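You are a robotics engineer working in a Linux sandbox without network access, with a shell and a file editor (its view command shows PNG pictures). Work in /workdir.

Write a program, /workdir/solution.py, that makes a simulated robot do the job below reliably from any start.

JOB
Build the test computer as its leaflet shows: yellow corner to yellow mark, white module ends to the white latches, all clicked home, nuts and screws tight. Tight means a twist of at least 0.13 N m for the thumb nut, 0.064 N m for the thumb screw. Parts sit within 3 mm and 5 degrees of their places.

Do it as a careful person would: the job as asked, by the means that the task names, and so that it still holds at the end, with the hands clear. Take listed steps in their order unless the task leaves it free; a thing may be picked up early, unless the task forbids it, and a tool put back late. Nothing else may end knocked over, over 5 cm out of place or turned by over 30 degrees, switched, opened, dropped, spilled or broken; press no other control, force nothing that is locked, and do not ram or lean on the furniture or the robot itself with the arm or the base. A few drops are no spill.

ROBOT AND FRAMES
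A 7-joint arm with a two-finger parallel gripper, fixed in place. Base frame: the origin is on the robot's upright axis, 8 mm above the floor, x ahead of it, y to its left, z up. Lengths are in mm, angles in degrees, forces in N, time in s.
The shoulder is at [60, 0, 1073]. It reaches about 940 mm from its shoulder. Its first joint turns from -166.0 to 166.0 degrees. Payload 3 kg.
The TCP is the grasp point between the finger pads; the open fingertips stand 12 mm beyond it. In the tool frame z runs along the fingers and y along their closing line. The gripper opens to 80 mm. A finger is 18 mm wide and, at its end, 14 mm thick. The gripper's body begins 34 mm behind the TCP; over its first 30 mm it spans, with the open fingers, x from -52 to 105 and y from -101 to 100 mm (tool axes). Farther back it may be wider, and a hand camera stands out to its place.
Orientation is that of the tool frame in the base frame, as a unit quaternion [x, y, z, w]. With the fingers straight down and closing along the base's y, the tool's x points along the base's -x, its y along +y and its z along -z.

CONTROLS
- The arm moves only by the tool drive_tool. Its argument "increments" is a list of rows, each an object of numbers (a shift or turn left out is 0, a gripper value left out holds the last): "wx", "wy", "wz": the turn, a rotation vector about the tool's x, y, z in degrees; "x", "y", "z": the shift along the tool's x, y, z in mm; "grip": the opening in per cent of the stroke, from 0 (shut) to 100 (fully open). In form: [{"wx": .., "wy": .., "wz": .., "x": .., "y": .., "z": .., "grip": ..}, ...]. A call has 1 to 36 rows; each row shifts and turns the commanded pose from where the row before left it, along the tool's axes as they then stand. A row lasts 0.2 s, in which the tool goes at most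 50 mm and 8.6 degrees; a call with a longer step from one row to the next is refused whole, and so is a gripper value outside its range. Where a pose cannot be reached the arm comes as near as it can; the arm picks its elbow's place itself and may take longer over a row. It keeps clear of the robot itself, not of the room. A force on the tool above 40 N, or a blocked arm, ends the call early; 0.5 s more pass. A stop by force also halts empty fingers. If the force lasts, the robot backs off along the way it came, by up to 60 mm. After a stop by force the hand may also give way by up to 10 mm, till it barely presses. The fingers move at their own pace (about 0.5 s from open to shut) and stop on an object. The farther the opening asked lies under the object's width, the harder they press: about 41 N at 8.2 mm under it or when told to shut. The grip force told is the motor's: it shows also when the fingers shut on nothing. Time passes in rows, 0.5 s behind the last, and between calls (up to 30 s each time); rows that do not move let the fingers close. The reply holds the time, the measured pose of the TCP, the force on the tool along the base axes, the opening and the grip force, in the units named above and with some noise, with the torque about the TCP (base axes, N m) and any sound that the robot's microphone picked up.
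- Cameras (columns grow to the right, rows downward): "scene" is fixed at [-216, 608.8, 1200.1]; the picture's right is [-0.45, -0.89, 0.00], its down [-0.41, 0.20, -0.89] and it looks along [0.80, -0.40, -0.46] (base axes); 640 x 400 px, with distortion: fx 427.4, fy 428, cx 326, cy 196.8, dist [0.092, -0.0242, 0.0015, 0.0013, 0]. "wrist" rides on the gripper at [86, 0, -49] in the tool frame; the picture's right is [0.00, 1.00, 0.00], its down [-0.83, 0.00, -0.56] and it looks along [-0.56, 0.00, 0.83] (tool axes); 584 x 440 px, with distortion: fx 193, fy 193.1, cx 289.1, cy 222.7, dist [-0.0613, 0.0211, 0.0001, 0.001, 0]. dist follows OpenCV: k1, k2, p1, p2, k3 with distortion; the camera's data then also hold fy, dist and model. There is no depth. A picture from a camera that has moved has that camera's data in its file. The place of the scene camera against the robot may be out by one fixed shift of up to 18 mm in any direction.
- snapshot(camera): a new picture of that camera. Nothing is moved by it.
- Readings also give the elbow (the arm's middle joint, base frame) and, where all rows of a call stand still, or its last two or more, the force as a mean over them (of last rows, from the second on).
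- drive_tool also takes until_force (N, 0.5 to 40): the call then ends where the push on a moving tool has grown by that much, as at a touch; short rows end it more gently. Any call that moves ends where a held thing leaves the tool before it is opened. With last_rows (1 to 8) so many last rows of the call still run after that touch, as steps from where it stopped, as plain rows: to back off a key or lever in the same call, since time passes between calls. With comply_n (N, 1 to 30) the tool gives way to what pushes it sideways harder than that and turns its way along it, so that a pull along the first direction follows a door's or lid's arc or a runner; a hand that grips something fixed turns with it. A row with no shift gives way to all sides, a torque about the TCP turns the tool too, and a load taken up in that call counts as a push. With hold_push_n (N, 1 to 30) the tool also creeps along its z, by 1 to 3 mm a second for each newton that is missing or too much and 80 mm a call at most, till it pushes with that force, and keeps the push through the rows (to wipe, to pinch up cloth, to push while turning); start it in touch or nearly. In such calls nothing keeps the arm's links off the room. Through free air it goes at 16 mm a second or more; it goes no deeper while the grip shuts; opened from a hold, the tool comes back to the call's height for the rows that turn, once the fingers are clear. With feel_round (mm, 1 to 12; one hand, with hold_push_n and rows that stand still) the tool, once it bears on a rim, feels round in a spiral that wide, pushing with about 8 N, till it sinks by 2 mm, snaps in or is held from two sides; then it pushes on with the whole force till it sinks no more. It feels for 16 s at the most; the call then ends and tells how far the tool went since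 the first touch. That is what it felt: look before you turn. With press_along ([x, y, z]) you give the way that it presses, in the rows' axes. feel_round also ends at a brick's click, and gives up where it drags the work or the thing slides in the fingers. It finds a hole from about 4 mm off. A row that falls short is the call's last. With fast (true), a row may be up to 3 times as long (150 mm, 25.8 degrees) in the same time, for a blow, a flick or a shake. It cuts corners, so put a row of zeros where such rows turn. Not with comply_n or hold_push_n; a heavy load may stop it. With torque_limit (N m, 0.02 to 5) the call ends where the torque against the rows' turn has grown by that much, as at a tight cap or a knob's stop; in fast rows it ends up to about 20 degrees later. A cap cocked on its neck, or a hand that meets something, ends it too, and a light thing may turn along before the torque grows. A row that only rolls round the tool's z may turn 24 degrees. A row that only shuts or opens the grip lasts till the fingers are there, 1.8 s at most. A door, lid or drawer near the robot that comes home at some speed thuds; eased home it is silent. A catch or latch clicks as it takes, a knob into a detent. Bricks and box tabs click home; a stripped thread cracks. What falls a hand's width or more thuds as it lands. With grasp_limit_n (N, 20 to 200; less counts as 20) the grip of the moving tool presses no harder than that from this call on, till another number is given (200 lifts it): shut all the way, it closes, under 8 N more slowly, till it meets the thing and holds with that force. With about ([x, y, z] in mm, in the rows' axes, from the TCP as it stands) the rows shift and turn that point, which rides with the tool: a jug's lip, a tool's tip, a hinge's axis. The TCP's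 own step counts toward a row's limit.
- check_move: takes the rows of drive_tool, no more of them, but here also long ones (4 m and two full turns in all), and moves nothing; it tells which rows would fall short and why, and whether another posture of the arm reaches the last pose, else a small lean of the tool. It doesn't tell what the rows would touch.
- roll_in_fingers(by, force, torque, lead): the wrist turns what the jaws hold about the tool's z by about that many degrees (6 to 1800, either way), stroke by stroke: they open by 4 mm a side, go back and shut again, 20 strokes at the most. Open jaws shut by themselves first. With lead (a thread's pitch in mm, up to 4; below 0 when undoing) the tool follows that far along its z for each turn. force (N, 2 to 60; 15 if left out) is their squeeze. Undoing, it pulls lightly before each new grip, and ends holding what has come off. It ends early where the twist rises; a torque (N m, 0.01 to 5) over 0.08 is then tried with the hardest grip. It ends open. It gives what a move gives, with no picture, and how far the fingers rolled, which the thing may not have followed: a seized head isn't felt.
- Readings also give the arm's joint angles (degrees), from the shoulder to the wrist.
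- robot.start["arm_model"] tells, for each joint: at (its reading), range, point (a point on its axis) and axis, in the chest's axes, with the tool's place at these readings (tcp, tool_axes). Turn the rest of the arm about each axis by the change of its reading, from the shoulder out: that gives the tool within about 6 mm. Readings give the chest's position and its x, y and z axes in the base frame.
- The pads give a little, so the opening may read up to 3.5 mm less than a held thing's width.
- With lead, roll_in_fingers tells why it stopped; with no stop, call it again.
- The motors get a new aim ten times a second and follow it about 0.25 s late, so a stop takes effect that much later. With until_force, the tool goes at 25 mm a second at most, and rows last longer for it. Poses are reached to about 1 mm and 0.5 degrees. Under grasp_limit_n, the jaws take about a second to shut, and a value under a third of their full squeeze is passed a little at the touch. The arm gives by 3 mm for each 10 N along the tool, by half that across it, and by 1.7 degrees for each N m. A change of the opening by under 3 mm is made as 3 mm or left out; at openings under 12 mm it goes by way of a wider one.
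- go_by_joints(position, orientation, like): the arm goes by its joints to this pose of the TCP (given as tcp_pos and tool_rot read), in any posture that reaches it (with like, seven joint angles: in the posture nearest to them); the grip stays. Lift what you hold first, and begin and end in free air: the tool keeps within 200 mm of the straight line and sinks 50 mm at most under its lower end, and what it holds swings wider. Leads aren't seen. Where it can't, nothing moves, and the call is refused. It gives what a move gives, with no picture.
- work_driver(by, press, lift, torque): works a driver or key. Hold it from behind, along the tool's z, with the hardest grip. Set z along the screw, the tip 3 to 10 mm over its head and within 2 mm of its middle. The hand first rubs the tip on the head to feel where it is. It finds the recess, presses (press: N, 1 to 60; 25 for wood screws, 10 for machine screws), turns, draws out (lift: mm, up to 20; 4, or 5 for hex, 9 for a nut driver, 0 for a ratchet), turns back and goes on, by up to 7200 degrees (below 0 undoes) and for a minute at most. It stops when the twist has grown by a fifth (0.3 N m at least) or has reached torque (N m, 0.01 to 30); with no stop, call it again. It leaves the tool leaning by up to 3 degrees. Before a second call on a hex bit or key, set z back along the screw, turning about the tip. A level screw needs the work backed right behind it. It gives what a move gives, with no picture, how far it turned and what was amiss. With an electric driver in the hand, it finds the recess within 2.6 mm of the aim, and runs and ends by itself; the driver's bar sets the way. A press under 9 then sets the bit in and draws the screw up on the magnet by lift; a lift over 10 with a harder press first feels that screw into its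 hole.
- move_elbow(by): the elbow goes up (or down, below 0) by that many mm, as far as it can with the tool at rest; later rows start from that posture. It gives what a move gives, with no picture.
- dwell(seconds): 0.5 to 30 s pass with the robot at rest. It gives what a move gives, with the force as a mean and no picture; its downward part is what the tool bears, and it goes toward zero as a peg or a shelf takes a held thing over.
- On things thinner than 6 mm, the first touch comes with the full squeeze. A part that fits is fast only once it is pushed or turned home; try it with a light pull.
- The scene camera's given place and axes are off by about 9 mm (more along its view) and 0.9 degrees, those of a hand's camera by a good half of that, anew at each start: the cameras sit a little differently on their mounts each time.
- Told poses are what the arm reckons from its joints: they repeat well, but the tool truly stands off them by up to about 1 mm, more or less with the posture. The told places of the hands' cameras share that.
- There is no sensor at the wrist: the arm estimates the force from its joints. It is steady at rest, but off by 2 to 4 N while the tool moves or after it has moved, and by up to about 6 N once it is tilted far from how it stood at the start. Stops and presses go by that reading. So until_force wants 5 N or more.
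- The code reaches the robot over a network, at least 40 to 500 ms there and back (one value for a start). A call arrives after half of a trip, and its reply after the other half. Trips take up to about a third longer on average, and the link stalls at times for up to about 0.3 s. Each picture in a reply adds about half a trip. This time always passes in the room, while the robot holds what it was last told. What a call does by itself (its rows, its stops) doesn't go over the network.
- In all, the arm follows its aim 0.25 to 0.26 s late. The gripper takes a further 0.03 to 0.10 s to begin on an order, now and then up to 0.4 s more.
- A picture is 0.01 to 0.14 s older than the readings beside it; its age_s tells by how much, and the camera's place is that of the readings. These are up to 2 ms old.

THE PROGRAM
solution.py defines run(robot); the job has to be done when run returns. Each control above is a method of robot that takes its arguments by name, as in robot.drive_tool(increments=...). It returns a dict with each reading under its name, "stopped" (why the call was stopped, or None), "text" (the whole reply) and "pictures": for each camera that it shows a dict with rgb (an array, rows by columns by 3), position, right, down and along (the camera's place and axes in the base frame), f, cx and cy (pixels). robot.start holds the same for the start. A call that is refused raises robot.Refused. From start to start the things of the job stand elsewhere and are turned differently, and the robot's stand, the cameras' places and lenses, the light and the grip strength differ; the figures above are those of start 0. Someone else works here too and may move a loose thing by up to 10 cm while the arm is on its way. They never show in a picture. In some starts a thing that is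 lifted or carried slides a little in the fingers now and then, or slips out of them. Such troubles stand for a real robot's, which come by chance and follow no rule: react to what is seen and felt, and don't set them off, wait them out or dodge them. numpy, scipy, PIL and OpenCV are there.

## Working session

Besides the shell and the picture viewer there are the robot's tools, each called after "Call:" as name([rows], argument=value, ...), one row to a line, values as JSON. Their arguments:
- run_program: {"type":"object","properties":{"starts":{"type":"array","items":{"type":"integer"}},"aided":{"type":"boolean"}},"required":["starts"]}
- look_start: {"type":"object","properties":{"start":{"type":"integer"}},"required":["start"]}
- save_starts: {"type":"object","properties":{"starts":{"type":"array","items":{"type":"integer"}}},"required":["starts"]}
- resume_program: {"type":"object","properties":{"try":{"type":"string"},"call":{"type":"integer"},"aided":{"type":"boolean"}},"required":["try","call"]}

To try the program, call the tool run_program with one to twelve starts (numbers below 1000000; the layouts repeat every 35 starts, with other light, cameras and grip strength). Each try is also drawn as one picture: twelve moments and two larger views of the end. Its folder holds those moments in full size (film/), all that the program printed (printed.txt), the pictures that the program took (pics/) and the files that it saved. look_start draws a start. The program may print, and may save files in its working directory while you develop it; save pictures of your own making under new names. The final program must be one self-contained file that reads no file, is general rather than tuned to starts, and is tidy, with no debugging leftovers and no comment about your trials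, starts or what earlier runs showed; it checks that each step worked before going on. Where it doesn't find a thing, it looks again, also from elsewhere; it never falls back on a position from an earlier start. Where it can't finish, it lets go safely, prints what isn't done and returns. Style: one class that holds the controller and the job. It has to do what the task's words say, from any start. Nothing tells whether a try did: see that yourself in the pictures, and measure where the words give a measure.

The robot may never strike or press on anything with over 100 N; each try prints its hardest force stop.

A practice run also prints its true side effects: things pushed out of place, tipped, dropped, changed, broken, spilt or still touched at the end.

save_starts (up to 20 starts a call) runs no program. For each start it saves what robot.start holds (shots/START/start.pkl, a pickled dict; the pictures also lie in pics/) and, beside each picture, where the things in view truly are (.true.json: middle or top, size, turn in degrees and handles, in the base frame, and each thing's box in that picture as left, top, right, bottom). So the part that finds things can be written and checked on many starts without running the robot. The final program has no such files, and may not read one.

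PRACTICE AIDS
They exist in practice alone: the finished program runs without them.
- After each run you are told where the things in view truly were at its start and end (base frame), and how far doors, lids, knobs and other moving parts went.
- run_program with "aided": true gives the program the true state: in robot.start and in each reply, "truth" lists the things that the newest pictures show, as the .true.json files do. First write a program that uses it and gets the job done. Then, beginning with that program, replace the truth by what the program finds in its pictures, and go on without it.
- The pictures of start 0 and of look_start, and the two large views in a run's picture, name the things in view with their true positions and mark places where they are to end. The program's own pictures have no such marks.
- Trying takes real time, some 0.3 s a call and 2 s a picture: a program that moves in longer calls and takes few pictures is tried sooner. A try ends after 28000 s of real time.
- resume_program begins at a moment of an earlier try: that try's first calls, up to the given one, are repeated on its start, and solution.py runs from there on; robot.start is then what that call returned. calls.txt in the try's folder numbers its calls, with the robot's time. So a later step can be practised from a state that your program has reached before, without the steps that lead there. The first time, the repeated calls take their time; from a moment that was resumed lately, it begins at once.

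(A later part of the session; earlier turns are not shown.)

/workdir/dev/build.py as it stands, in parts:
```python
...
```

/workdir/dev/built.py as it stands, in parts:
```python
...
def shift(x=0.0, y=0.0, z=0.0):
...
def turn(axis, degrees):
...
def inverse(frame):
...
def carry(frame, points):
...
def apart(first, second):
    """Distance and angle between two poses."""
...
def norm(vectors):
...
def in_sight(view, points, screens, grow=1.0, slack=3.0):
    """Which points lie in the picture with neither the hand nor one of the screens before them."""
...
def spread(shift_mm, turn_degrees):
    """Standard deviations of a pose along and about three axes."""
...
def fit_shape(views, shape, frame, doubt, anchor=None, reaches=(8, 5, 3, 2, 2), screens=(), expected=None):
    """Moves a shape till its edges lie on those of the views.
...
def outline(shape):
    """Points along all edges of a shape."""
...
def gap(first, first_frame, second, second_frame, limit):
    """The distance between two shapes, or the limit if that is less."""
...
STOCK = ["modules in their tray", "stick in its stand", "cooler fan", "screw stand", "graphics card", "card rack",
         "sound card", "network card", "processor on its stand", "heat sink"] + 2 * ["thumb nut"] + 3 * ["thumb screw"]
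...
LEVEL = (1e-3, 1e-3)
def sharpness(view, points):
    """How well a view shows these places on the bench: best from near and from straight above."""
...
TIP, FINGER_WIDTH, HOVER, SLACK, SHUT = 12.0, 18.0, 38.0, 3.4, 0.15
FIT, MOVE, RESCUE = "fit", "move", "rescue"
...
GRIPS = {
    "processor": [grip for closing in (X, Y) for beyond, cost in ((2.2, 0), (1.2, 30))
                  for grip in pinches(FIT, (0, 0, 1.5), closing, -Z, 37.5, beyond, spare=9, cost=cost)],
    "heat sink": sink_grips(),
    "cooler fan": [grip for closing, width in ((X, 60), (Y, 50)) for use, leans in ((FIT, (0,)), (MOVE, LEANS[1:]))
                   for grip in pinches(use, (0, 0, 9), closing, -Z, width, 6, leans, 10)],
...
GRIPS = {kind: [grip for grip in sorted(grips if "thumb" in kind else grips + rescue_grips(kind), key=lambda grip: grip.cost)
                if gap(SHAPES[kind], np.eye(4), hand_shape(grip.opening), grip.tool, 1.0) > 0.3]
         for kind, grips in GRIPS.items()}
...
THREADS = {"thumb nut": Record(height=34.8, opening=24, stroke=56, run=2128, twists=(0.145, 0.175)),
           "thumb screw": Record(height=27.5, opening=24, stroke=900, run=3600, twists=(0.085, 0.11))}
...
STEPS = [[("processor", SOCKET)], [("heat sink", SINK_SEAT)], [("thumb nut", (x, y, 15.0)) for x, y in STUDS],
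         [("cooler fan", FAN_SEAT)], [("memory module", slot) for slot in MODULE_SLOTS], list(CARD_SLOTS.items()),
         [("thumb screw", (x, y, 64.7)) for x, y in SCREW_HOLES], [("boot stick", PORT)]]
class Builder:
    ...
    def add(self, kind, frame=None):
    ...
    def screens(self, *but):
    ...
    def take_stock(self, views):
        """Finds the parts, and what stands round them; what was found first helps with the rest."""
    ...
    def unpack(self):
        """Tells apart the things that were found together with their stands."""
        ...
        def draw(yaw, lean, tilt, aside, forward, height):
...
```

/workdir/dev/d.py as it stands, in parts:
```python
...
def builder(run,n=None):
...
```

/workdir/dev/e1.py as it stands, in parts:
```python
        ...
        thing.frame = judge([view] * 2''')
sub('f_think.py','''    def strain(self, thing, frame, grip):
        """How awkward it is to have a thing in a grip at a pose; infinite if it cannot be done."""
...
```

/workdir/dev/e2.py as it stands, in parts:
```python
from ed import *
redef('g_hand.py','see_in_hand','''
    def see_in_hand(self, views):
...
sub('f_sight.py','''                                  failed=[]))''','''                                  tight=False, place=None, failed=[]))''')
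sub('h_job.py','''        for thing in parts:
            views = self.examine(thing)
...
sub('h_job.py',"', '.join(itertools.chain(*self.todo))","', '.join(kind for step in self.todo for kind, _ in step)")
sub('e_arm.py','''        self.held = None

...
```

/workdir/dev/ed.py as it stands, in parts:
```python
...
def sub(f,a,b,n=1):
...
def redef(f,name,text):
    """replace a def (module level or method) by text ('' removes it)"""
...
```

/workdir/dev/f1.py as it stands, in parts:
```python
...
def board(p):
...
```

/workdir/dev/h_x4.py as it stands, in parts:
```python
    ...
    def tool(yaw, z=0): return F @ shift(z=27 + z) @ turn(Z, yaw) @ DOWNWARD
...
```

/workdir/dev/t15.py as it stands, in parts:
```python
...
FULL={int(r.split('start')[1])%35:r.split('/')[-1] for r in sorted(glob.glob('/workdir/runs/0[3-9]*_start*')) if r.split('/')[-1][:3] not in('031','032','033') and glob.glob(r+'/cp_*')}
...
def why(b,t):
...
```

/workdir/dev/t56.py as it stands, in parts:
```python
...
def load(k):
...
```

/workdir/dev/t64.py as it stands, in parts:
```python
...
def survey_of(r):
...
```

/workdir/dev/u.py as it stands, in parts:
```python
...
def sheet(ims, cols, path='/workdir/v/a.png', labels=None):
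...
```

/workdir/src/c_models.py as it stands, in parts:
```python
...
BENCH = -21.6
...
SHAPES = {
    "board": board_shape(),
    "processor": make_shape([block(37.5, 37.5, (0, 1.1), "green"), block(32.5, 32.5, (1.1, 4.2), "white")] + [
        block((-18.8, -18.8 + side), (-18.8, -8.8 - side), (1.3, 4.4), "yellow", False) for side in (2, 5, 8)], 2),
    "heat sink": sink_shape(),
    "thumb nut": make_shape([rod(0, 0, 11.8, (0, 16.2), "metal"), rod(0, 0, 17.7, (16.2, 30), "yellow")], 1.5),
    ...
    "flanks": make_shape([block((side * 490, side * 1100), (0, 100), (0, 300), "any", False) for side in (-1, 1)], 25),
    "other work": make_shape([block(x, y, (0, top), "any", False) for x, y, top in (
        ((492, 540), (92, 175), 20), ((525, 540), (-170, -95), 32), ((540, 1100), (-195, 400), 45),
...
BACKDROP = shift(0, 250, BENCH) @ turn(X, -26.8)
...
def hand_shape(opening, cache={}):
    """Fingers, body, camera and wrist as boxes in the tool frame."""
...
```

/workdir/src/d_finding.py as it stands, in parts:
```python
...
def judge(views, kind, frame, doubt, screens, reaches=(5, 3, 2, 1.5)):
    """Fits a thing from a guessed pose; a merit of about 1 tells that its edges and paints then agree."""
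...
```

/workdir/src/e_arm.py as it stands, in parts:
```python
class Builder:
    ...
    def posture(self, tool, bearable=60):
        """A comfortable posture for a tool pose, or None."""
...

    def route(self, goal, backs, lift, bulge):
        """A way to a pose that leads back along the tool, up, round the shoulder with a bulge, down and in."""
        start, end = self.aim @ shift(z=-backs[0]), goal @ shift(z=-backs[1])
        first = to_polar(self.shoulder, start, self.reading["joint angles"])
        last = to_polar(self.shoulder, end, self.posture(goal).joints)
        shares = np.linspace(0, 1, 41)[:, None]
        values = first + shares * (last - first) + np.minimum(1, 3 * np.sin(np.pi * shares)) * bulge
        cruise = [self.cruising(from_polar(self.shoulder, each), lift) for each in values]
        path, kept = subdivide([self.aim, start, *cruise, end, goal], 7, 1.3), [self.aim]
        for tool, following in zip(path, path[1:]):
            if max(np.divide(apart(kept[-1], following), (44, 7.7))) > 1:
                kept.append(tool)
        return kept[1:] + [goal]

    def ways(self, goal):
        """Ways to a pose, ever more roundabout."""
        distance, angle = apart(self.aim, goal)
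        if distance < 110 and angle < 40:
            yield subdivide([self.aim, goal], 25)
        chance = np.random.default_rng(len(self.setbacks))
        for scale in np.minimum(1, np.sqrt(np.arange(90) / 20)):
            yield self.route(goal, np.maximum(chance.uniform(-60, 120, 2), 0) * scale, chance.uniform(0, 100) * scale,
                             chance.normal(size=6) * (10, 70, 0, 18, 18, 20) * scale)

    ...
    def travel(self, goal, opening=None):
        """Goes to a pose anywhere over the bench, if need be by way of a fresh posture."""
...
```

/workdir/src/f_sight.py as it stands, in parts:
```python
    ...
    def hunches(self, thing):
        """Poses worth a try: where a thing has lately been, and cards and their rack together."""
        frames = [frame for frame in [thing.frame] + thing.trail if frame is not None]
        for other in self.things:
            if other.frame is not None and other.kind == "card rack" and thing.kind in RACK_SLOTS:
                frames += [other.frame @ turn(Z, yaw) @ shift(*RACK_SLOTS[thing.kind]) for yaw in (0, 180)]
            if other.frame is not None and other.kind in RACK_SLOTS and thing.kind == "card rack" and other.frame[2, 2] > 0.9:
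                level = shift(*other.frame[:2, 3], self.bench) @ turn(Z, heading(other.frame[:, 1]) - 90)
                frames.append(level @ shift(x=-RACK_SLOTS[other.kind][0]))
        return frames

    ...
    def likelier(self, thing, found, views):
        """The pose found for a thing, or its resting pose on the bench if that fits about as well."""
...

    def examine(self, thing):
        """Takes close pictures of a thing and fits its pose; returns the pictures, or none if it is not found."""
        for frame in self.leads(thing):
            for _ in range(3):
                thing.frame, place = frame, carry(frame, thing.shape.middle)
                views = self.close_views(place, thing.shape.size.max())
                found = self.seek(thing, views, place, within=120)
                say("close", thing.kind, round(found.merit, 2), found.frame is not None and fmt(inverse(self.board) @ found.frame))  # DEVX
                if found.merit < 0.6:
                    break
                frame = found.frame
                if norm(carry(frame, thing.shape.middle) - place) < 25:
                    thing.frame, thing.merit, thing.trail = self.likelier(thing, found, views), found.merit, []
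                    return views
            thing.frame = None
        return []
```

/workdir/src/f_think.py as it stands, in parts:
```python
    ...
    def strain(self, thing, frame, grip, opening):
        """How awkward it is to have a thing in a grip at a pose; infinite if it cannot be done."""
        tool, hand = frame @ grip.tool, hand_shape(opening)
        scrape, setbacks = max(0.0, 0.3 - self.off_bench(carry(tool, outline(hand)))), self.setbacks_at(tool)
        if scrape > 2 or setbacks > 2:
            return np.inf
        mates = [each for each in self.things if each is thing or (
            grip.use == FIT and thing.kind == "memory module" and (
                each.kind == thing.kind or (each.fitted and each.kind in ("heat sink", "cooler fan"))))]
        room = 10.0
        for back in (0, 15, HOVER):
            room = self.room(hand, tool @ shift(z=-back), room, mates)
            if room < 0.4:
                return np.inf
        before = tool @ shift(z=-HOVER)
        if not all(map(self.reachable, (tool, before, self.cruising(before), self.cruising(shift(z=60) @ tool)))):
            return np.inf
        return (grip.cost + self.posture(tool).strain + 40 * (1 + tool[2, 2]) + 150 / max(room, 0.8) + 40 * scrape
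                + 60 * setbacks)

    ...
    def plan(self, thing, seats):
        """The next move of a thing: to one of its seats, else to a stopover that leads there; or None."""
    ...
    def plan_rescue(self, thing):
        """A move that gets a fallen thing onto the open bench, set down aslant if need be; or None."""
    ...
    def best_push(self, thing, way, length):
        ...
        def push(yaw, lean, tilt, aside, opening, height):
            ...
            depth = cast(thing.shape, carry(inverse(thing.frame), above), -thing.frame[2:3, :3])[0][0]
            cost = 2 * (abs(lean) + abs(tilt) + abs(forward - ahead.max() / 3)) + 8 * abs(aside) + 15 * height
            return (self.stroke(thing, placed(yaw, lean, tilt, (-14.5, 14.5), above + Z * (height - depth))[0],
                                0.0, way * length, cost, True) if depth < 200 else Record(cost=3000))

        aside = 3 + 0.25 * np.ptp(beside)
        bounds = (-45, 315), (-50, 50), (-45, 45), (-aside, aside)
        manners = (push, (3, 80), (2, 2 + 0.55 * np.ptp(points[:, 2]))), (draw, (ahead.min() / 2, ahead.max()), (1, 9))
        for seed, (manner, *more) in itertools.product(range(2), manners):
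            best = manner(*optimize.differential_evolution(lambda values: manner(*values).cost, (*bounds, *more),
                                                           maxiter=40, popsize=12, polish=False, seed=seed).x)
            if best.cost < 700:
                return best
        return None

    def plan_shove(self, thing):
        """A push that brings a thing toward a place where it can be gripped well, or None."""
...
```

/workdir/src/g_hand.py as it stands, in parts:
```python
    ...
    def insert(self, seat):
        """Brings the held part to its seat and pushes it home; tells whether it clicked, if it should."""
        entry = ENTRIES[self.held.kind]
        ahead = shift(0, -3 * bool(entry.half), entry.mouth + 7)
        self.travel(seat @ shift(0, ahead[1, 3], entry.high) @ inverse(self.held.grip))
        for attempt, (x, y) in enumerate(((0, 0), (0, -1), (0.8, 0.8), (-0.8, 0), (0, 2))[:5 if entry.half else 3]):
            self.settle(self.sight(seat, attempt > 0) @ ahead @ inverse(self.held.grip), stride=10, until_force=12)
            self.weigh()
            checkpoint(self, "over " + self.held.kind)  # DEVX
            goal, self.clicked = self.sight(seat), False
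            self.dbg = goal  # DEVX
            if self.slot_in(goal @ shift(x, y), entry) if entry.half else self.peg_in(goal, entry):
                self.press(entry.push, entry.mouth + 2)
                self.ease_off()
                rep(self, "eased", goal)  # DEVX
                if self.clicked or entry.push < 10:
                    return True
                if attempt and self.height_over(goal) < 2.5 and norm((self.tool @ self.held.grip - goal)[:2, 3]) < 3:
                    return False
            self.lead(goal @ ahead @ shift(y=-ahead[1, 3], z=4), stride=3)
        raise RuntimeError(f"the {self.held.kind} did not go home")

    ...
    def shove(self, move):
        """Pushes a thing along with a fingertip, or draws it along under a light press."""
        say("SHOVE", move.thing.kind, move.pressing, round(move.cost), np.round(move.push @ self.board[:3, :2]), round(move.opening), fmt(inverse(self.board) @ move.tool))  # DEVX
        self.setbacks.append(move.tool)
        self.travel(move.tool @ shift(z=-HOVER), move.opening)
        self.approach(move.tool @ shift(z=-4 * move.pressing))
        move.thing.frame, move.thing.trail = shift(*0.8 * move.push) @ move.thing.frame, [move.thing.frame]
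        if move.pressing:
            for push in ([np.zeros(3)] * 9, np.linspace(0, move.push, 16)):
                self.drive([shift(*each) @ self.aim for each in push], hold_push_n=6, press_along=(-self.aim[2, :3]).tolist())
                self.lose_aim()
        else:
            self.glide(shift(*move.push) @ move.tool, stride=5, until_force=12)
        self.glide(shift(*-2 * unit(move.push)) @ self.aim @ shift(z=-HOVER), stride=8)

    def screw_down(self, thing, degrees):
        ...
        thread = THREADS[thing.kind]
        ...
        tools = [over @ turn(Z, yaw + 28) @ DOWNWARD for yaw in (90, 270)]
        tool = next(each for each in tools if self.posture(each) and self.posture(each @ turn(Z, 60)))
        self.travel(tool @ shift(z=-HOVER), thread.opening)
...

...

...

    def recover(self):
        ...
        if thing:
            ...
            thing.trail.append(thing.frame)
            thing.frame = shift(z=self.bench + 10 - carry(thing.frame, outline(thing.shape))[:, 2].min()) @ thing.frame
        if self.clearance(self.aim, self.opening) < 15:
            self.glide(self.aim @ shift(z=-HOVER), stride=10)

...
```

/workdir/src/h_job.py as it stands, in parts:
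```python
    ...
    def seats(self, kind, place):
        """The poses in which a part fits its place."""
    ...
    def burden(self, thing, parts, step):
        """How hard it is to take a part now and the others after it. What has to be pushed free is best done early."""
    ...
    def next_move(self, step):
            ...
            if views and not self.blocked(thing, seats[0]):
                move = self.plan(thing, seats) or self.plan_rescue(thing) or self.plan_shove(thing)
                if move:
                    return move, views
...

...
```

View /workdir/v/a.png

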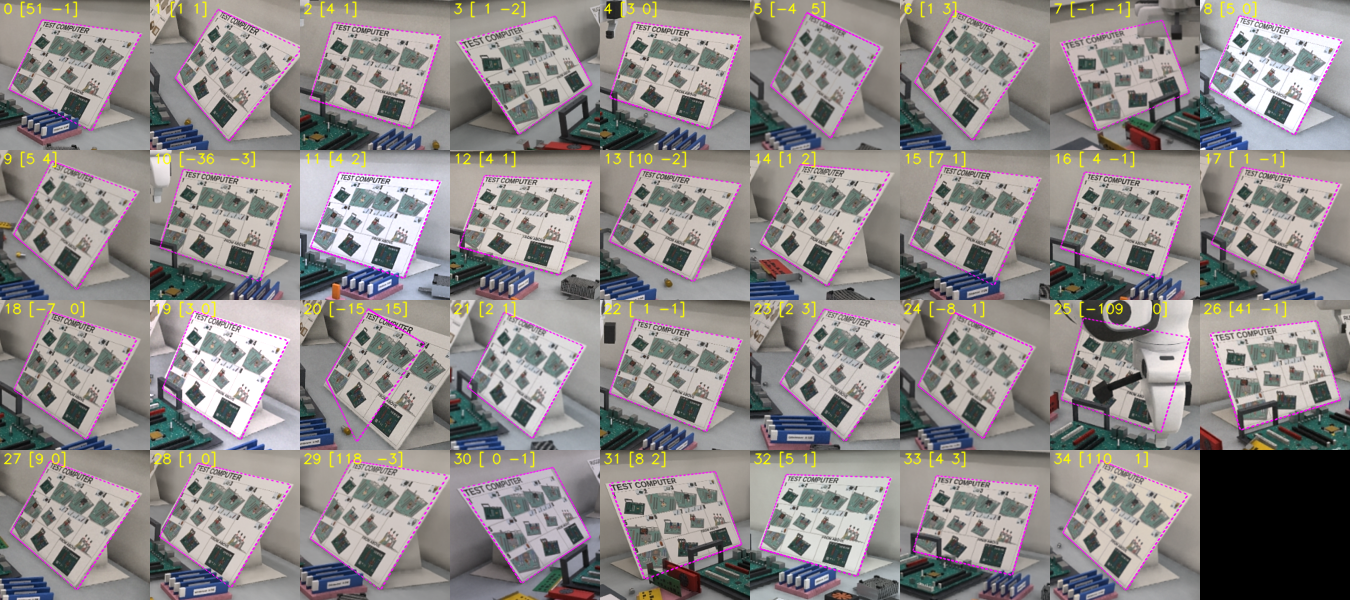

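```bash
cd /workdir/dev && export OMP_NUM_THREADS=1 OPENBLAS_NUM_THREADS=1 && cat > t65.py <<'EOF'
from t64 import *
L=pickle.load(open('leaflets.pkl','rb'))
ims=[];lab=[]
for k in (20,25):
    b,vs=survey_of(FULL[k]); old=[t for t in b.things if t.kind=='leaflet'][0].frame
    print(k,len(vs),np.round((inverse(b.board)@old)[:3,3]),np.round((inverse(b.board)@L[k])[:3,3]))
    pts=carry(old,[(x,0,z) for x in range(-200,201,50) for z in range(0,300,50)])
    for i,v in enumerate(vs):
        n=in_sight(v,pts,[],3.0).mean()
        s=[round(fit_shape([v],SHAPES['leaflet'],F,spread(0.5,0.1),reaches=(2,),screens=b.screens()[:1])[1],2) for F in (old,L[k])]
        print(i,round(n,2),round(sharpness(v,(b.board@BACKDROP)[:3,3]),2),s,end=' | ')
        if n>0.45 and len(ims)<(6 if k==20 else 12): ims.append(draw(v,SHAPES['leaflet'],old,220)); lab.append('%d:%d'%(k,i))
    print()
sheet(ims,6,labels=lab)
EOF
python3 t65.py
```

```text
20 22 [ 82. 246. -21.] [ 69. 227. -22.]
0 0.48 0.02 [np.float64(0.1), np.float64(0.08)] | 1 0.67 0.07 [np.float64(0.14), np.float64(0.04)] | 2 0.2 0.09 [np.float64(0.01), np.float64(0.09)] | 3 0.0 0.06 [0.0, 0.0] | 4 0.0 0.23 [0.0, 0.0] | 5 0.33 0.03 [np.float64(0.06), np.float64(0.11)] | 6 0.2 0.14 [np.float64(0.25), np.float64(0.05)] | 7 0.22 0.04 [np.float64(0.1), np.float64(0.03)] | 8 0.0 0.02 [0.0, 0.0] | 9 0.11 0.02 [np.float64(0.07), np.float64(0.05)] | 10 0.06 0.01 [np.float64(0.01), np.float64(0.01)] | 11 0.11 0.02 [np.float64(0.1), np.float64(0.04)] | 12 0.41 0.06 [np.float64(0.16), np.float64(0.02)] | 13 0.19 0.08 [np.float64(0.63), np.float64(0.08)] | 14 0.63 0.23 [np.float64(0.21), np.float64(0.02)] | 15 0.7 0.25 [np.float64(0.2), np.float64(0.01)] | 16 0.33 0.07 [np.float64(0.16), np.float64(0.05)] | 17 0.28 0.03 [np.float64(0.1), np.float64(0.07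)] | 18 0.0 0.01 [0.0, 0.0] | 19 0.06 0.02 [np.float64(0.11), np.float64(0.0)] | 20 0.15 0.03 [np.float64(0.02), np.float64(0.02)] | 21 0.02 0.05 [0.0, np.float64(0.0)] | 
25 22 [ -6. 238. -22.] [-114.  250.  -20.]
0 0.93 0.02 [np.float64(0.09), np.float64(0.27)] | 1 0.76 0.06 [np.float64(0.11), np.float64(0.34)] | 2 0.28 0.08 [np.float64(0.2), np.float64(0.25)] | 3 0.0 0.06 [0.0, 0.0] | 4 0.0 0.22 [0.0, 0.0] | 5 0.52 0.03 [np.float64(0.1), np.float64(0.22)] | 6 0.3 0.14 [np.float64(0.02), np.float64(0.23)] | 7 0.15 0.04 [np.float64(0.01), np.float64(0.45)] | 8 0.17 0.02 [np.float64(0.12), np.float64(0.18)] | 9 0.15 0.01 [np.float64(0.15), np.float64(0.18)] | 10 0.09 0.01 [np.float64(0.27), np.float64(0.2)] | 11 0.22 0.02 [np.float64(0.32), np.float64(0.65)] | 12 0.5 0.07 [np.float64(0.49), np.float64(0.32)] | 13 0.2 0.08 [np.float64(0.53), np.float64(0.3)] | 14 0.72 0.26 [np.float64(0.22), np.float64(0.25)] | 15 0.83 0.26 [np.float64(0.17), np.float64(0.24)] | 16 0.33 0.07 [np.float64(0.07), np.float64(0.09)] | 17 0.06 0.02 [np.float64(0.0), 0.0] | 18 0.02 0.01 [0.0, 0.0] | 19 0.06 0.02 [np.float64(0.15), np.float64(0.19)] | 20 0.17 0.05 [np.float64(0.02), np.float64(0.13)] | 21 0.09 0.01 [np.float64(0.0), 0.0] | 
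```

View /workdir/v/a.png

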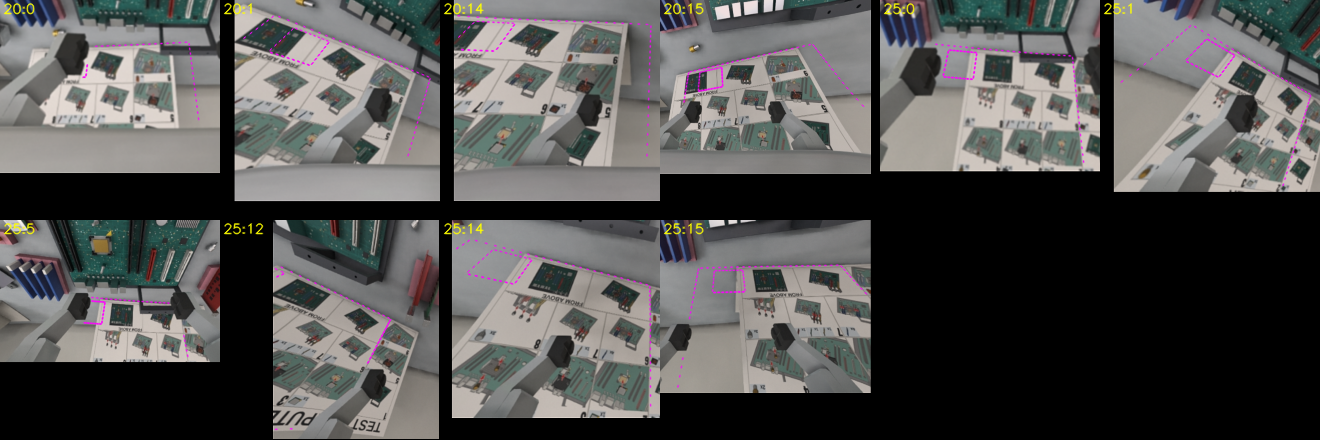

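```bash
cd /workdir/dev && export OMP_NUM_THREADS=1 OPENBLAS_NUM_THREADS=1 && cat > e4.py <<'EOF'
from ed import *
redef('f_sight.py','find_leaflet','''
    def find_leaflet(self, views):
        """The pose of the leaflet that leans behind the board."""
        shape, screens = SHAPES["leaflet"], self.screens()[:1]
        points = carry(self.board @ BACKDROP, outline(shape))
        views = sorted(views, key=lambda view: -in_sight(view, points, screens, 3.0).sum())[:5] + [self.scene] * bool(self.scene)

        def best(guesses, doubt):
            return max((fit_shape(views, shape, guess, doubt, reaches=(14, 8, 4, 2), screens=screens)
                        for guess in guesses), key=lambda fit: fit[1])[0]

        frame = best((self.board @ shift(x, y + 250) @ turn(Z, yaw) @ shift(y=-250) @ BACKDROP
                      for x in (-100, -30, 40, 110) for y in (-45, -15, 15) for yaw in (-5, 5)), spread((40, 40, 0.5), (*LEVEL, 6)))
        return best((frame @ shift(x - (inverse(self.board) @ frame)[0, 3]) for x in range(-165, 166, 15)),
                    spread((15, 10, 0.5), (*LEVEL, 2)))
''')
EOF
python3 e4.py; cd ..; python3 dev/build.py; cd dev; time python3 t64.py
```

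```text
2356 lines
real	0m54.598s
user	1m27.892s
sys	0m0.679s
```

View /workdir/v/a.png

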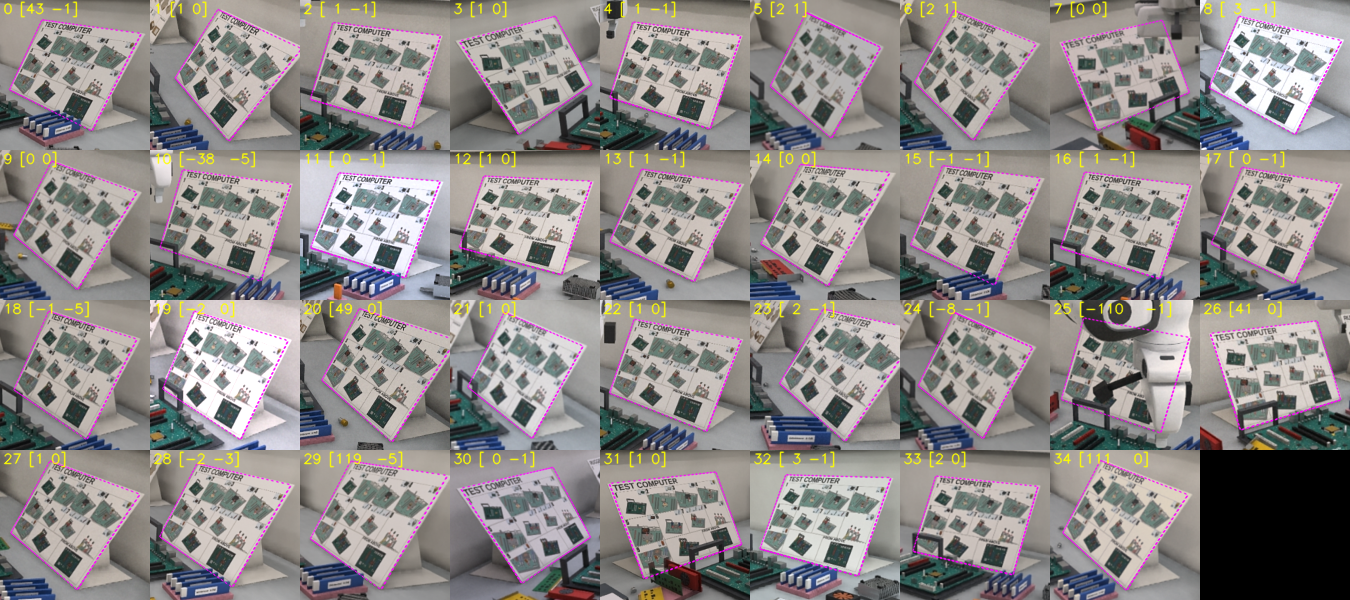

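```bash
cd /workdir/dev && export OMP_NUM_THREADS=1 OPENBLAS_NUM_THREADS=1 && cat t15.py; cat > t66.py <<'EOF'
from t15 import *
b=builder(FULL[3],0)
ms=[t for t in b.things if t.kind=='memory module']
for g in [g for g in GRIPS['memory module'] if g.use==FIT][:24]:
    t=ms[1]; tool=t.frame@g.tool
    print(round(g.cost),np.round(g.tool[:3,3]),np.round(g.tool[:3,2],2),g.opening,round(min(gap(hand_shape(g.opening),tool,o.shape,o.frame,10.) for o in ms if o is not t),1))
EOF
python3 t66.py; sed -n '/^def hand_shape/,/^def /p' ../src/c_models.py
```

```text
from d import *
from multiprocessing import Pool
import collections
FULL={int(r.split('start')[1])%35:r.split('/')[-1] for r in sorted(glob.glob('/workdir/runs/0[3-9]*_start*')) if r.split('/')[-1][:3] not in('031','032','033') and glob.glob(r+'/cp_*')}
OLD={int(r.split('start')[1]):r for r in SURVEYS}
def load(k):
    if k in FULL:
        b=builder(FULL[k],0); b.held=None; b.setbacks=[]
        for t in b.things:
            t.mishaps=0
            if t.kind=='processor': t.fitted=True; t.frame=b.board@shift(*SOCKET)
        if not any(t.kind=='pedestal' for t in b.things): b.add('pedestal',shift(*b.shoulder))
        return b
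    r=OLD[k]; b=builder(r,0); b.things=[]; b.held=None
    for k,f in pickle.load(open('stock/%s.pkl'%r,'rb')): b.add(k,f)
    b.things[0].fitted=True; b.add('pedestal',shift(*b.shoulder)); b.unpack(); return b
def why(b,t):
    c=collections.Counter()
    for g in GRIPS[t.kind]:
        tool=t.frame@g.tool; h=hand_shape(g.opening)
        if b.off_bench(carry(tool,outline(h)))<-1.7: continue
        o=[x.kind[:9] for x in b.things if x is not t and x.frame is not None and min(gap(h,tool@shift(z=-k),x.shape,x.frame,5) for k in (0,15,38))<0.4]
        c[o[0] if o else 'posture' if not all(b.posture(e) for e in (tool,tool@shift(z=-38),shift(z=60)@tool)) else 'joint' if b.strain(t,t.frame,g,g.opening)==np.inf else 'ok']+=1
    p=carry(t.frame,t.shape.middle)
    return '%s%s r%d %s'%(t.kind,np.round(carry(inverse(b.board),p)).astype(int),norm((p-b.shoulder)[:2]),dict(c))
def job(k):
    b=load(k); out=str(k); t00=time.time(); b.opening=80
    for step in [list(s) for s in STEPS]:
        for n in range(12):
            places=dict(reversed(step)); T=[t for t in b.things if t.kind in places and not t.fitted and t.frame is not None]
            if not T: break
            T=sorted(T,key=lambda t:b.burden(t,T,step))
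            s=not b.picks(T[0],T[0].frame,1) and b.plan_shove(T[0])
            m=not s and next((m for m in (b.plan(t,b.seats(t.kind,places[t.kind])) for t in T) if m),None)
            s=s or not m and next((s for s in map(b.plan_shove,T) if s),None)
            if s: s.thing.frame=shift(*s.push*(1-4/norm(s.push)))@s.thing.frame; out+=' SHOVE(%s %s op%d c%d)'%(s.thing.kind.split()[-1],np.round(s.push@b.board[:3,:2]).astype(int),s.opening,s.cost); continue
            if not m: out+=' FAIL:'+','.join(why(b,t) for t in T); break
            t=m.thing; room=min(b.room(hand_shape(m.grip.opening),t.frame@m.grip.tool@shift(z=-z),9.,[t]+[x for x in T if 'module' in x.kind]) for z in (0,15,38)); t.frame=m.goal
            if room<3: out+=' (%s room %.1f)'%(t.kind[:9],room)
            if m.final: t.fitted=True; step.remove((t.kind,places[t.kind]))
            if 'card' in t.kind or m.cost>(200 if m.final else 330) or (not m.final and 'thumb' not in t.kind): out+=' %s%s%d'%(t.kind.split()[-1 if 'thumb' in t.kind else 0][:3],'=' if m.final else '>',m.cost)
            if not m.final and 'card' in t.kind: out+='[y%d @%d,%d]'%(m.grip.tool[1,3],*(inverse(b.board)@m.goal)[:2,3])
        for t in T: t.frame=b.board@shift(*places[t.kind]); t.fitted=True
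    print(out,'%.0fs'%(time.time()-t00),flush=True)
if __name__=='__main__': Pool(2).map(job,[int(a) for a in sys.argv[1:]] or sorted({*FULL,*OLD}),1)
def upto(k,kind):
    b=load(k); b.opening=80
    for step in STEPS:
        if kind in dict(step): return b
        for kk,pl in step:
            t=next((t for t in b.things if t.kind==kk and not t.fitted),None)
            if t: t.frame=b.board@shift(*pl); t.fitted=True
0 [ 0.  0. 42.] [ 0.  0. -1.] 12 0.5
0 [ 0.  0. 42.] [ 0.  0. -1.] 12 0.5
45 [ 0.  2. 42.] [ 0.   -0.26 -0.97] 12 0.5
45 [ 0.  2. 42.] [ 0.   -0.26 -0.97] 12 0.5
45 [ 0. -2. 42.] [ 0.    0.26 -0.97] 12 0.5
45 [ 0. -2. 42.] [ 0.    0.26 -0.97] 12 0.5
90 [ 0.  3. 40.] [ 0.   -0.5  -0.87] 12 -1.5
90 [ 0.  3. 40.] [ 0.   -0.5  -0.87] 12 -1.5
90 [ 0. -3. 40.] [ 0.    0.5  -0.87] 12 -1.5
90 [ 0. -3. 40.] [ 0.    0.5  -0.87] 12 -1.5
def hand_shape(opening, cache={}):
    """Fingers, body, camera and wrist as boxes in the tool frame."""
    half = round(opening) / 2
    if half not in cache:
        solids = [block(width, (side * (half + inner), side * (half + outer)), z, "any", False)
                  for side in (-1, 1) for width, inner, outer, z in (
                      (18, 0, 14.5, (4, 12)), (18.5, 0, 16.5, (-1, 4)), (19, 0, 18.5, (-6, -1)),
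                      (20, 3, 22, (-15, -6)), (21, 3, 26.5, (-34, -15)))]
        solids += [block(x, y, z, "any", False) for x, y, z in (
            (40, 202, (-52, -34)), (52, 204, (-75, -52)), (64, 208, (-126, -75)), ((-53, -20), 36, (-86, -42)),
            ((20, 80), 12, (-92, -56)), ((70, 95), 28, (-72, -34)), ((95, 100), 28, (-72, -41)),
            ((100, 105.5), 28, (-72, -48)), ((-85, -10), (-85, -10), (-150, -103)))]
        cache[half] = make_shape(solids + [rod(0, 0, 96, (-262, -100), "any", False)], 60)
    return cache[half]


UPPER_ARM, FOREARM, ELBOW_OFFSET, WRIST_OFFSET, HAND_LENGTH = 316.0, 384.0, 82.5, 88.0, 207.0


def postures(tool, shoulder, limits):
```

```bash
cd /workdir/dev && export OMP_NUM_THREADS=1 OPENBLAS_NUM_THREADS=1 && cat > e4.py <<'EOF'
from ed import *
sub('f_think.py','''        room = 10.0
        for back in (0, 15, HOVER):
            room = self.room(hand, tool @ shift(z=-back), room, mates)
''','''        room = 10.0
        if len(mates) > 1 and self.room(hand, tool, 1.0, [thing] + [each for each in mates if each.fitted]) < -2.5:
            return np.inf
        for back in (0, 15, HOVER):
            room = self.room(hand, tool @ shift(z=-back), room, mates)
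''')
sub('f_think.py','''        for seed, (manner, *more) in itertools.product(range(2), manners):''','''        for seed, (manner, *more) in itertools.product(range(2), manners[:1 if thing.kind in THREADS else 2]):''')
sub('g_hand.py','''            thing.frame = shift(z=self.bench + 10 - carry(thing.frame, outline(thing.shape))[:, 2].min()) @ thing.frame
''','''            while (carry(thing.frame, outline(thing.shape))[:, 2].min() > self.bench + 10
                   and self.room(thing.shape, thing.frame, 5.0, [thing]) > 4):
                thing.frame = shift(z=-4) @ thing.frame
''')
sub('g_hand.py','''        tool = next(each for each in tools if self.posture(each) and self.posture(each @ turn(Z, 60)))''',
'''        tool = next((each for each in tools if self.posture(each) and self.posture(each @ turn(Z, 60))), tools[0])''')
sub('g_hand.py','''        self.setbacks.append(move.tool)
        self.travel(move.tool @ shift(z=-HOVER), move.opening)
''','''        self.setbacks.append(move.tool)
        move.thing.mishaps = 0
        self.travel(move.tool @ shift(z=-HOVER), move.opening)
''')
sub('h_job.py','''                move = self.plan(thing, seats) or self.plan_rescue(thing) or self.plan_shove(thing)
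''','''                move = thing.askew and thing.mishaps > 3 and self.plan_shove(thing)
                move = move or self.plan(thing, seats) or self.plan_rescue(thing) or self.plan_shove(thing)
''')
sub('f_sight.py','''        """Poses worth a try: where a thing has lately been, and cards and their rack together."""
        frames = [frame for frame in [thing.frame] + thing.trail if frame is not None]
''','''        """Poses worth a try: where a thing has lately been or was bound for, and cards and their rack together."""
        frames = [frame for frame in [thing.frame] + thing.trail if frame is not None]
''')
sub('g_hand.py','''        self.travel(seat @ shift(0, ahead[1, 3], entry.high) @ inverse(self.held.grip))
''','''        self.held.trail.append(seat @ shift(z=entry.stop))
        self.travel(seat @ shift(0, ahead[1, 3], entry.high) @ inverse(self.held.grip))
''')
sub('f_sight.py','''                    thing.frame, thing.merit, thing.trail = self.likelier(thing, found, views), found.merit, []
                    return views
''','''                    fallen = len(thing.trail) > 1
                    thing.frame, thing.merit, thing.trail = self.likelier(thing, found, views), found.merit, []
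                    if fallen:
                        self.refit_neighbours(thing, views)
                    return views
''')
sub('f_sight.py','''    def examine(self, thing):''','''    def refit_neighbours(self, thing, views):
        """What a fallen thing lies against may have given way."""
        for other in self.things:
            if (other.kind in GRIPS and not other.fitted and other is not thing and other.frame is not None
                    and gap(thing.shape, thing.frame, other.shape, other.frame, 25.0) < 25):
                found = judge(views, other.kind, other.frame, spread(3, 6), self.screens(other), (8, 5, 3, 2, 1.5))
                other.frame = found.frame if found.merit > 0.75 else other.frame

    def examine(self, thing):''')
sub('e_arm.py','''    def route(self, goal, backs, lift, bulge):
        """A way to a pose that leads back along the tool, up, round the shoulder with a bulge, down and in."""''','''    def route(self, goal, backs, cuts, lift, bulge):
        """A way to a pose: back along the tool, up, round the shoulder with a bulge, down and in, with corners cut."""''')
sub('e_arm.py','''        shares = np.linspace(0, 1, 41)[:, None]''','''        shares = np.linspace(cuts[0], 1 - cuts[1], 41)[:, None]''')
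sub('e_arm.py','''            yield self.route(goal, np.maximum(chance.uniform(-60, 120, 2), 0) * scale, chance.uniform(0, 100) * scale,
                             chance.normal(size=6) * (10, 70, 0, 18, 18, 20) * scale)''','''            backs, cuts = np.maximum(chance.uniform((-60, -0.2), (120, 0.2), (2, 2)).T, 0) * scale
            yield self.route(goal, backs, cuts, chance.uniform(0, 100) * scale, chance.normal(size=6) * (10, 70, 0, 18, 18, 20) * scale)''')
EOF
python3 e4.py; cd ..; python3 dev/build.py; sed -n '/^def judge/,/^def /p' src/d_finding.py; sed -n '/^def leeway/,/^def /p' src/d_finding.py; cat > dev/t67.py <<'EOF'
from t15 import *
L=pickle.load(open('leaflets.pkl','rb'))
def job2(k):
    b=load(k); out=str(k); t00=time.time(); b.opening=80; b.misses=[]
    for t in b.things:
        if t.kind=='leaflet': t.frame=L[k]; t.shape=SHAPES['leaflet']
        t.trail=[]
    for step in [list(s) for s in STEPS]:
        for n in range(14):
            places=dict(reversed(step)); T=[t for t in b.things if t.kind in places and not t.fitted and t.frame is not None]
            if not T: break
            T=sorted(T,key=lambda t:b.burden(t,T,step))
            m=next(filter(None,(b.plan(t,b.seats(t.kind,places[t.kind])) or b.plan_rescue(t) or b.plan_shove(t) for t in T)),None)
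            if not m: out+=' FAIL:'+','.join(why(b,t) for t in T); break
            if m.grip is None:
                s=m; out+=' SHOVE(%s@%s %s op%d c%d%s)'%(s.thing.kind.split()[-1],np.round((inverse(b.board)@s.thing.frame)[:2,3]).astype(int),np.round(s.push@b.board[:3,:2]).astype(int),s.opening,s.cost,'D'*s.pressing); s.thing.frame=shift(*s.push*(1-4/norm(s.push)))@s.thing.frame; continue
            t=m.thing; room=min(b.room(hand_shape(m.grip.opening),t.frame@m.grip.tool@shift(z=-z),9.,[t]+[x for x in T if 'module' in x.kind]) for z in (0,15,38)); t.frame=m.goal
            if room<3: out+=' (%s room %.1f)'%(t.kind[:9],room)
            if m.final: t.fitted=True; step.remove((t.kind,places[t.kind]))
            if m.cost>(220 if m.final else 420): out+=' %s%s%d'%(t.kind.split()[-1 if 'thumb' in t.kind else 0][:3],'=' if m.final else '>',m.cost)
        for t in T: t.frame=b.board@shift(*places[t.kind]); t.fitted=True
    print(out,'%.0fs'%(time.time()-t00),flush=True)
if __name__=='__main__': Pool(2).map(job2,[int(a) for a in sys.argv[1:]] or sorted(FULL),1)
EOF
cd dev; timeout 560 python3 t67.py 34 29 20 25 0 26 10
```

```text
2374 lines
def judge(views, kind, frame, doubt, screens, reaches=(5, 3, 2, 1.5)):
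    """Fits a thing from a guessed pose; a merit of about 1 tells that its edges and paints then agree."""
    shape, trait = SHAPES[kind], TRAITS[kind]
    views = telling_views(views, shape, frame, screens)[:7]
    if not views:
        return Record(frame=frame, merit=0.0)
    frame, score = fit_shape(views[:4], shape, frame, doubt, reaches=reaches, screens=screens)
    share = agreement(views, shape, frame[None], screens)[1][0]
    spill = surroundings(views[:3], shape, frame, trait.paint, screens)
    seen, whole = (sum(exposed(view, shape, frame[None], each)[1].sum() for view in views[:3]) for each in (screens, ()))
    score *= min(1.0, 3 * seen / (whole + 1e-9))
    return Record(frame=frame, merit=score * ((0.5 + share / 2) * (1 - spill)) ** 2 / trait.usual)


def leeway(kind, askew=False):
def leeway(kind, askew=False):
    """How far a thing may be from a guessed pose, be it askew or at rest on a level."""
    size = SHAPES[kind].size.max()
    if kind in CARD_SLOTS and not askew:
        return spread((8, 8, 3), (6, 6, 8))
    return spread(min(size / 10, 7), 8) if askew else spread((size / 14, size / 14, 0.4), (*LEVEL, 8))


def twins(kind, frame, askew=False):
29 (thumb nut room 2.0) sou>451 gra=241 sou=228 (thumb scr room 2.4) 64s
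20 hea>444 (thumb nut room 2.9) 60s
25 sou>469 sou=251 39s
0 45s
34 SHOVE(screw@[ 11 255] [ 44 -12] op74 c253) SHOVE(screw@[ 51 244] [ 44 -12] op79 c154) (thumb scr room 1.8) scr>799 FAIL:thumb screw[-39 195 -10] r765 {'board': 2} 250s
26 (sound car room 1.6) sou>496 54s
10 sou=225 50s
```

```bash
cd /workdir/dev && export OMP_NUM_THREADS=1 OPENBLAS_NUM_THREADS=1 && cat > t68.py <<'EOF'
from t64 import *
def job3(k):
    r=FULL[k]; b,vs=survey_of(r); old=[(t.kind,t.frame) for t in b.things]; b.misses=[]
    t0=time.time()
    try: b.take_stock(vs)
    except Exception as e: print(k,'EXC',repr(e),[(t.kind,round(t.merit,2)) for t in b.things if t.merit<0.8 and t.kind in STOCK]); b.unpack()
    out=''
    for t in b.things:
        if t.kind in ('leaflet','flanks','pedestal','other work'): continue
        if t.frame is None: out+=' %s:None'%t.kind; continue
        d=min([apart(t.frame,f)[0] for kk,f in old if kk==t.kind and f is not None] or [999])
        if d>6 or (t.kind in STOCK and t.merit<0.7): out+=' %s@%s d%d m%.2f'%(t.kind,np.round((inverse(b.board)@t.frame)[:2,3]).astype(int),d,t.merit)
    pickle.dump([(t.kind,t.frame,t.merit) for t in b.things],open('stock/L%d.pkl'%k,'wb'))
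    print(k,out,'%.0fs'%(time.time()-t0),flush=True)
if __name__=='__main__': Pool(2).map(job3,[int(a) for a in sys.argv[1:]] or sorted(FULL),1)
EOF
timeout 570 python3 t68.py
```

```text
0  thumb screw@[-180  234] d24 m1.21 14s
1  19s
3  thumb screw@[-362  -28] d24 m1.19 thumb screw@[ -61 -163] d26 m0.98 18s
2  thumb screw@[-194  -73] d24 m0.79 thumb screw@[-207   48] d33 m0.68 31s
4  18s
5  17s
6  thumb screw@[-275  -19] d25 m1.34 thumb screw@[-413  -16] d23 m0.92 14s
7  thumb screw@[-221 -130] d23 m1.73 16s
8  18s
9  21s
10  thumb nut@[325 229] d0 m0.40 thumb screw@[-283  -16] d23 m0.80 18s
11  processor@[ 231 -144] d224 m0.00 17s
12  processor@[ 263 -132] d244 m0.00 15s
13  16s
14  processor@[218 -82] d170 m0.00 18s
15  label feeder@[-470   76] d999 m0.00 16s
16  processor@[ 226 -111] d165 m0.00 18s
17  heat sink:None thumb screw@[-386  -66] d24 m1.24 thumb screw@[-312 -133] d24 m1.04 24s
18  17s
20  17s
19  22s
21  13s
22  processor@[ 244 -111] d135 m0.00 17s
23  18s
24  processor@[ 211 -113] d190 m0.00 14s
26  12s
25 EXC AttributeError("'Builder' object has no attribute 'robot'") [('modules in their tray', np.float64(0.52))]
25  thumb screw@[-209 -124] d25 m1.27 thumb screw@[-204    0] d25 m1.13 module tray@[244 126] d13 m0.00 memory module@[283 121] d13 m0.00 memory module@[257 124] d13 m0.00 memory module@[231 128] d13 m0.00 memory module@[205 131] d13 m0.00 18s
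27  15s
28  15s
29  20s
30  thumb screw@[-338  -65] d32 m1.16 17s
32  14s
31  15s
33  12s
34  thumb screw@[ 10 255] d0 m0.68 23s
```

```bash
cd /workdir/dev && export OMP_NUM_THREADS=1 OPENBLAS_NUM_THREADS=1 && cat > t69.py <<'EOF'
from t64 import *
k=34; r=FULL[k]; b,vs=survey_of(r); print(r)
S=pickle.load(open('stock/L34.pkl','rb'))
b.things=[]
for kind,f,m in S: b.add(kind,f).merit=m
ims=[];lab=[]
for t in b.things:
    if t.kind in('thumb screw','leaflet'): print(t.kind,np.round(carry(inverse(b.board)@t.frame,t.shape.middle if 'scr' in t.kind else np.zeros(3))),round(t.merit,2))
fs=[t.frame for t in b.things if t.kind=='thumb screw']+[b.board@shift(-170,277,BENCH)]
for f in fs:
    p=carry(f,SHAPES['thumb screw'].middle)
    V=sorted([v for v in vs if in_sight(v,p[None],b.screens()[:1],3.0)[0]],key=lambda v:-sharpness(v,p))[:5]
    for v in V: ims.append(draw(v,SHAPES['thumb screw'],f,180)); lab.append(str(np.round(carry(inverse(b.board),p)[:2])))
sheet(ims,5,labels=lab)
EOF
python3 t69.py
```

```text
039_start69
leaflet [ 74. 248. -21.] 0.0
thumb screw [-267. -145.  -15.] 2.45
thumb screw [-39. 195. -10.] 1.19
thumb screw [ -3. 255. -15.] 0.68
```

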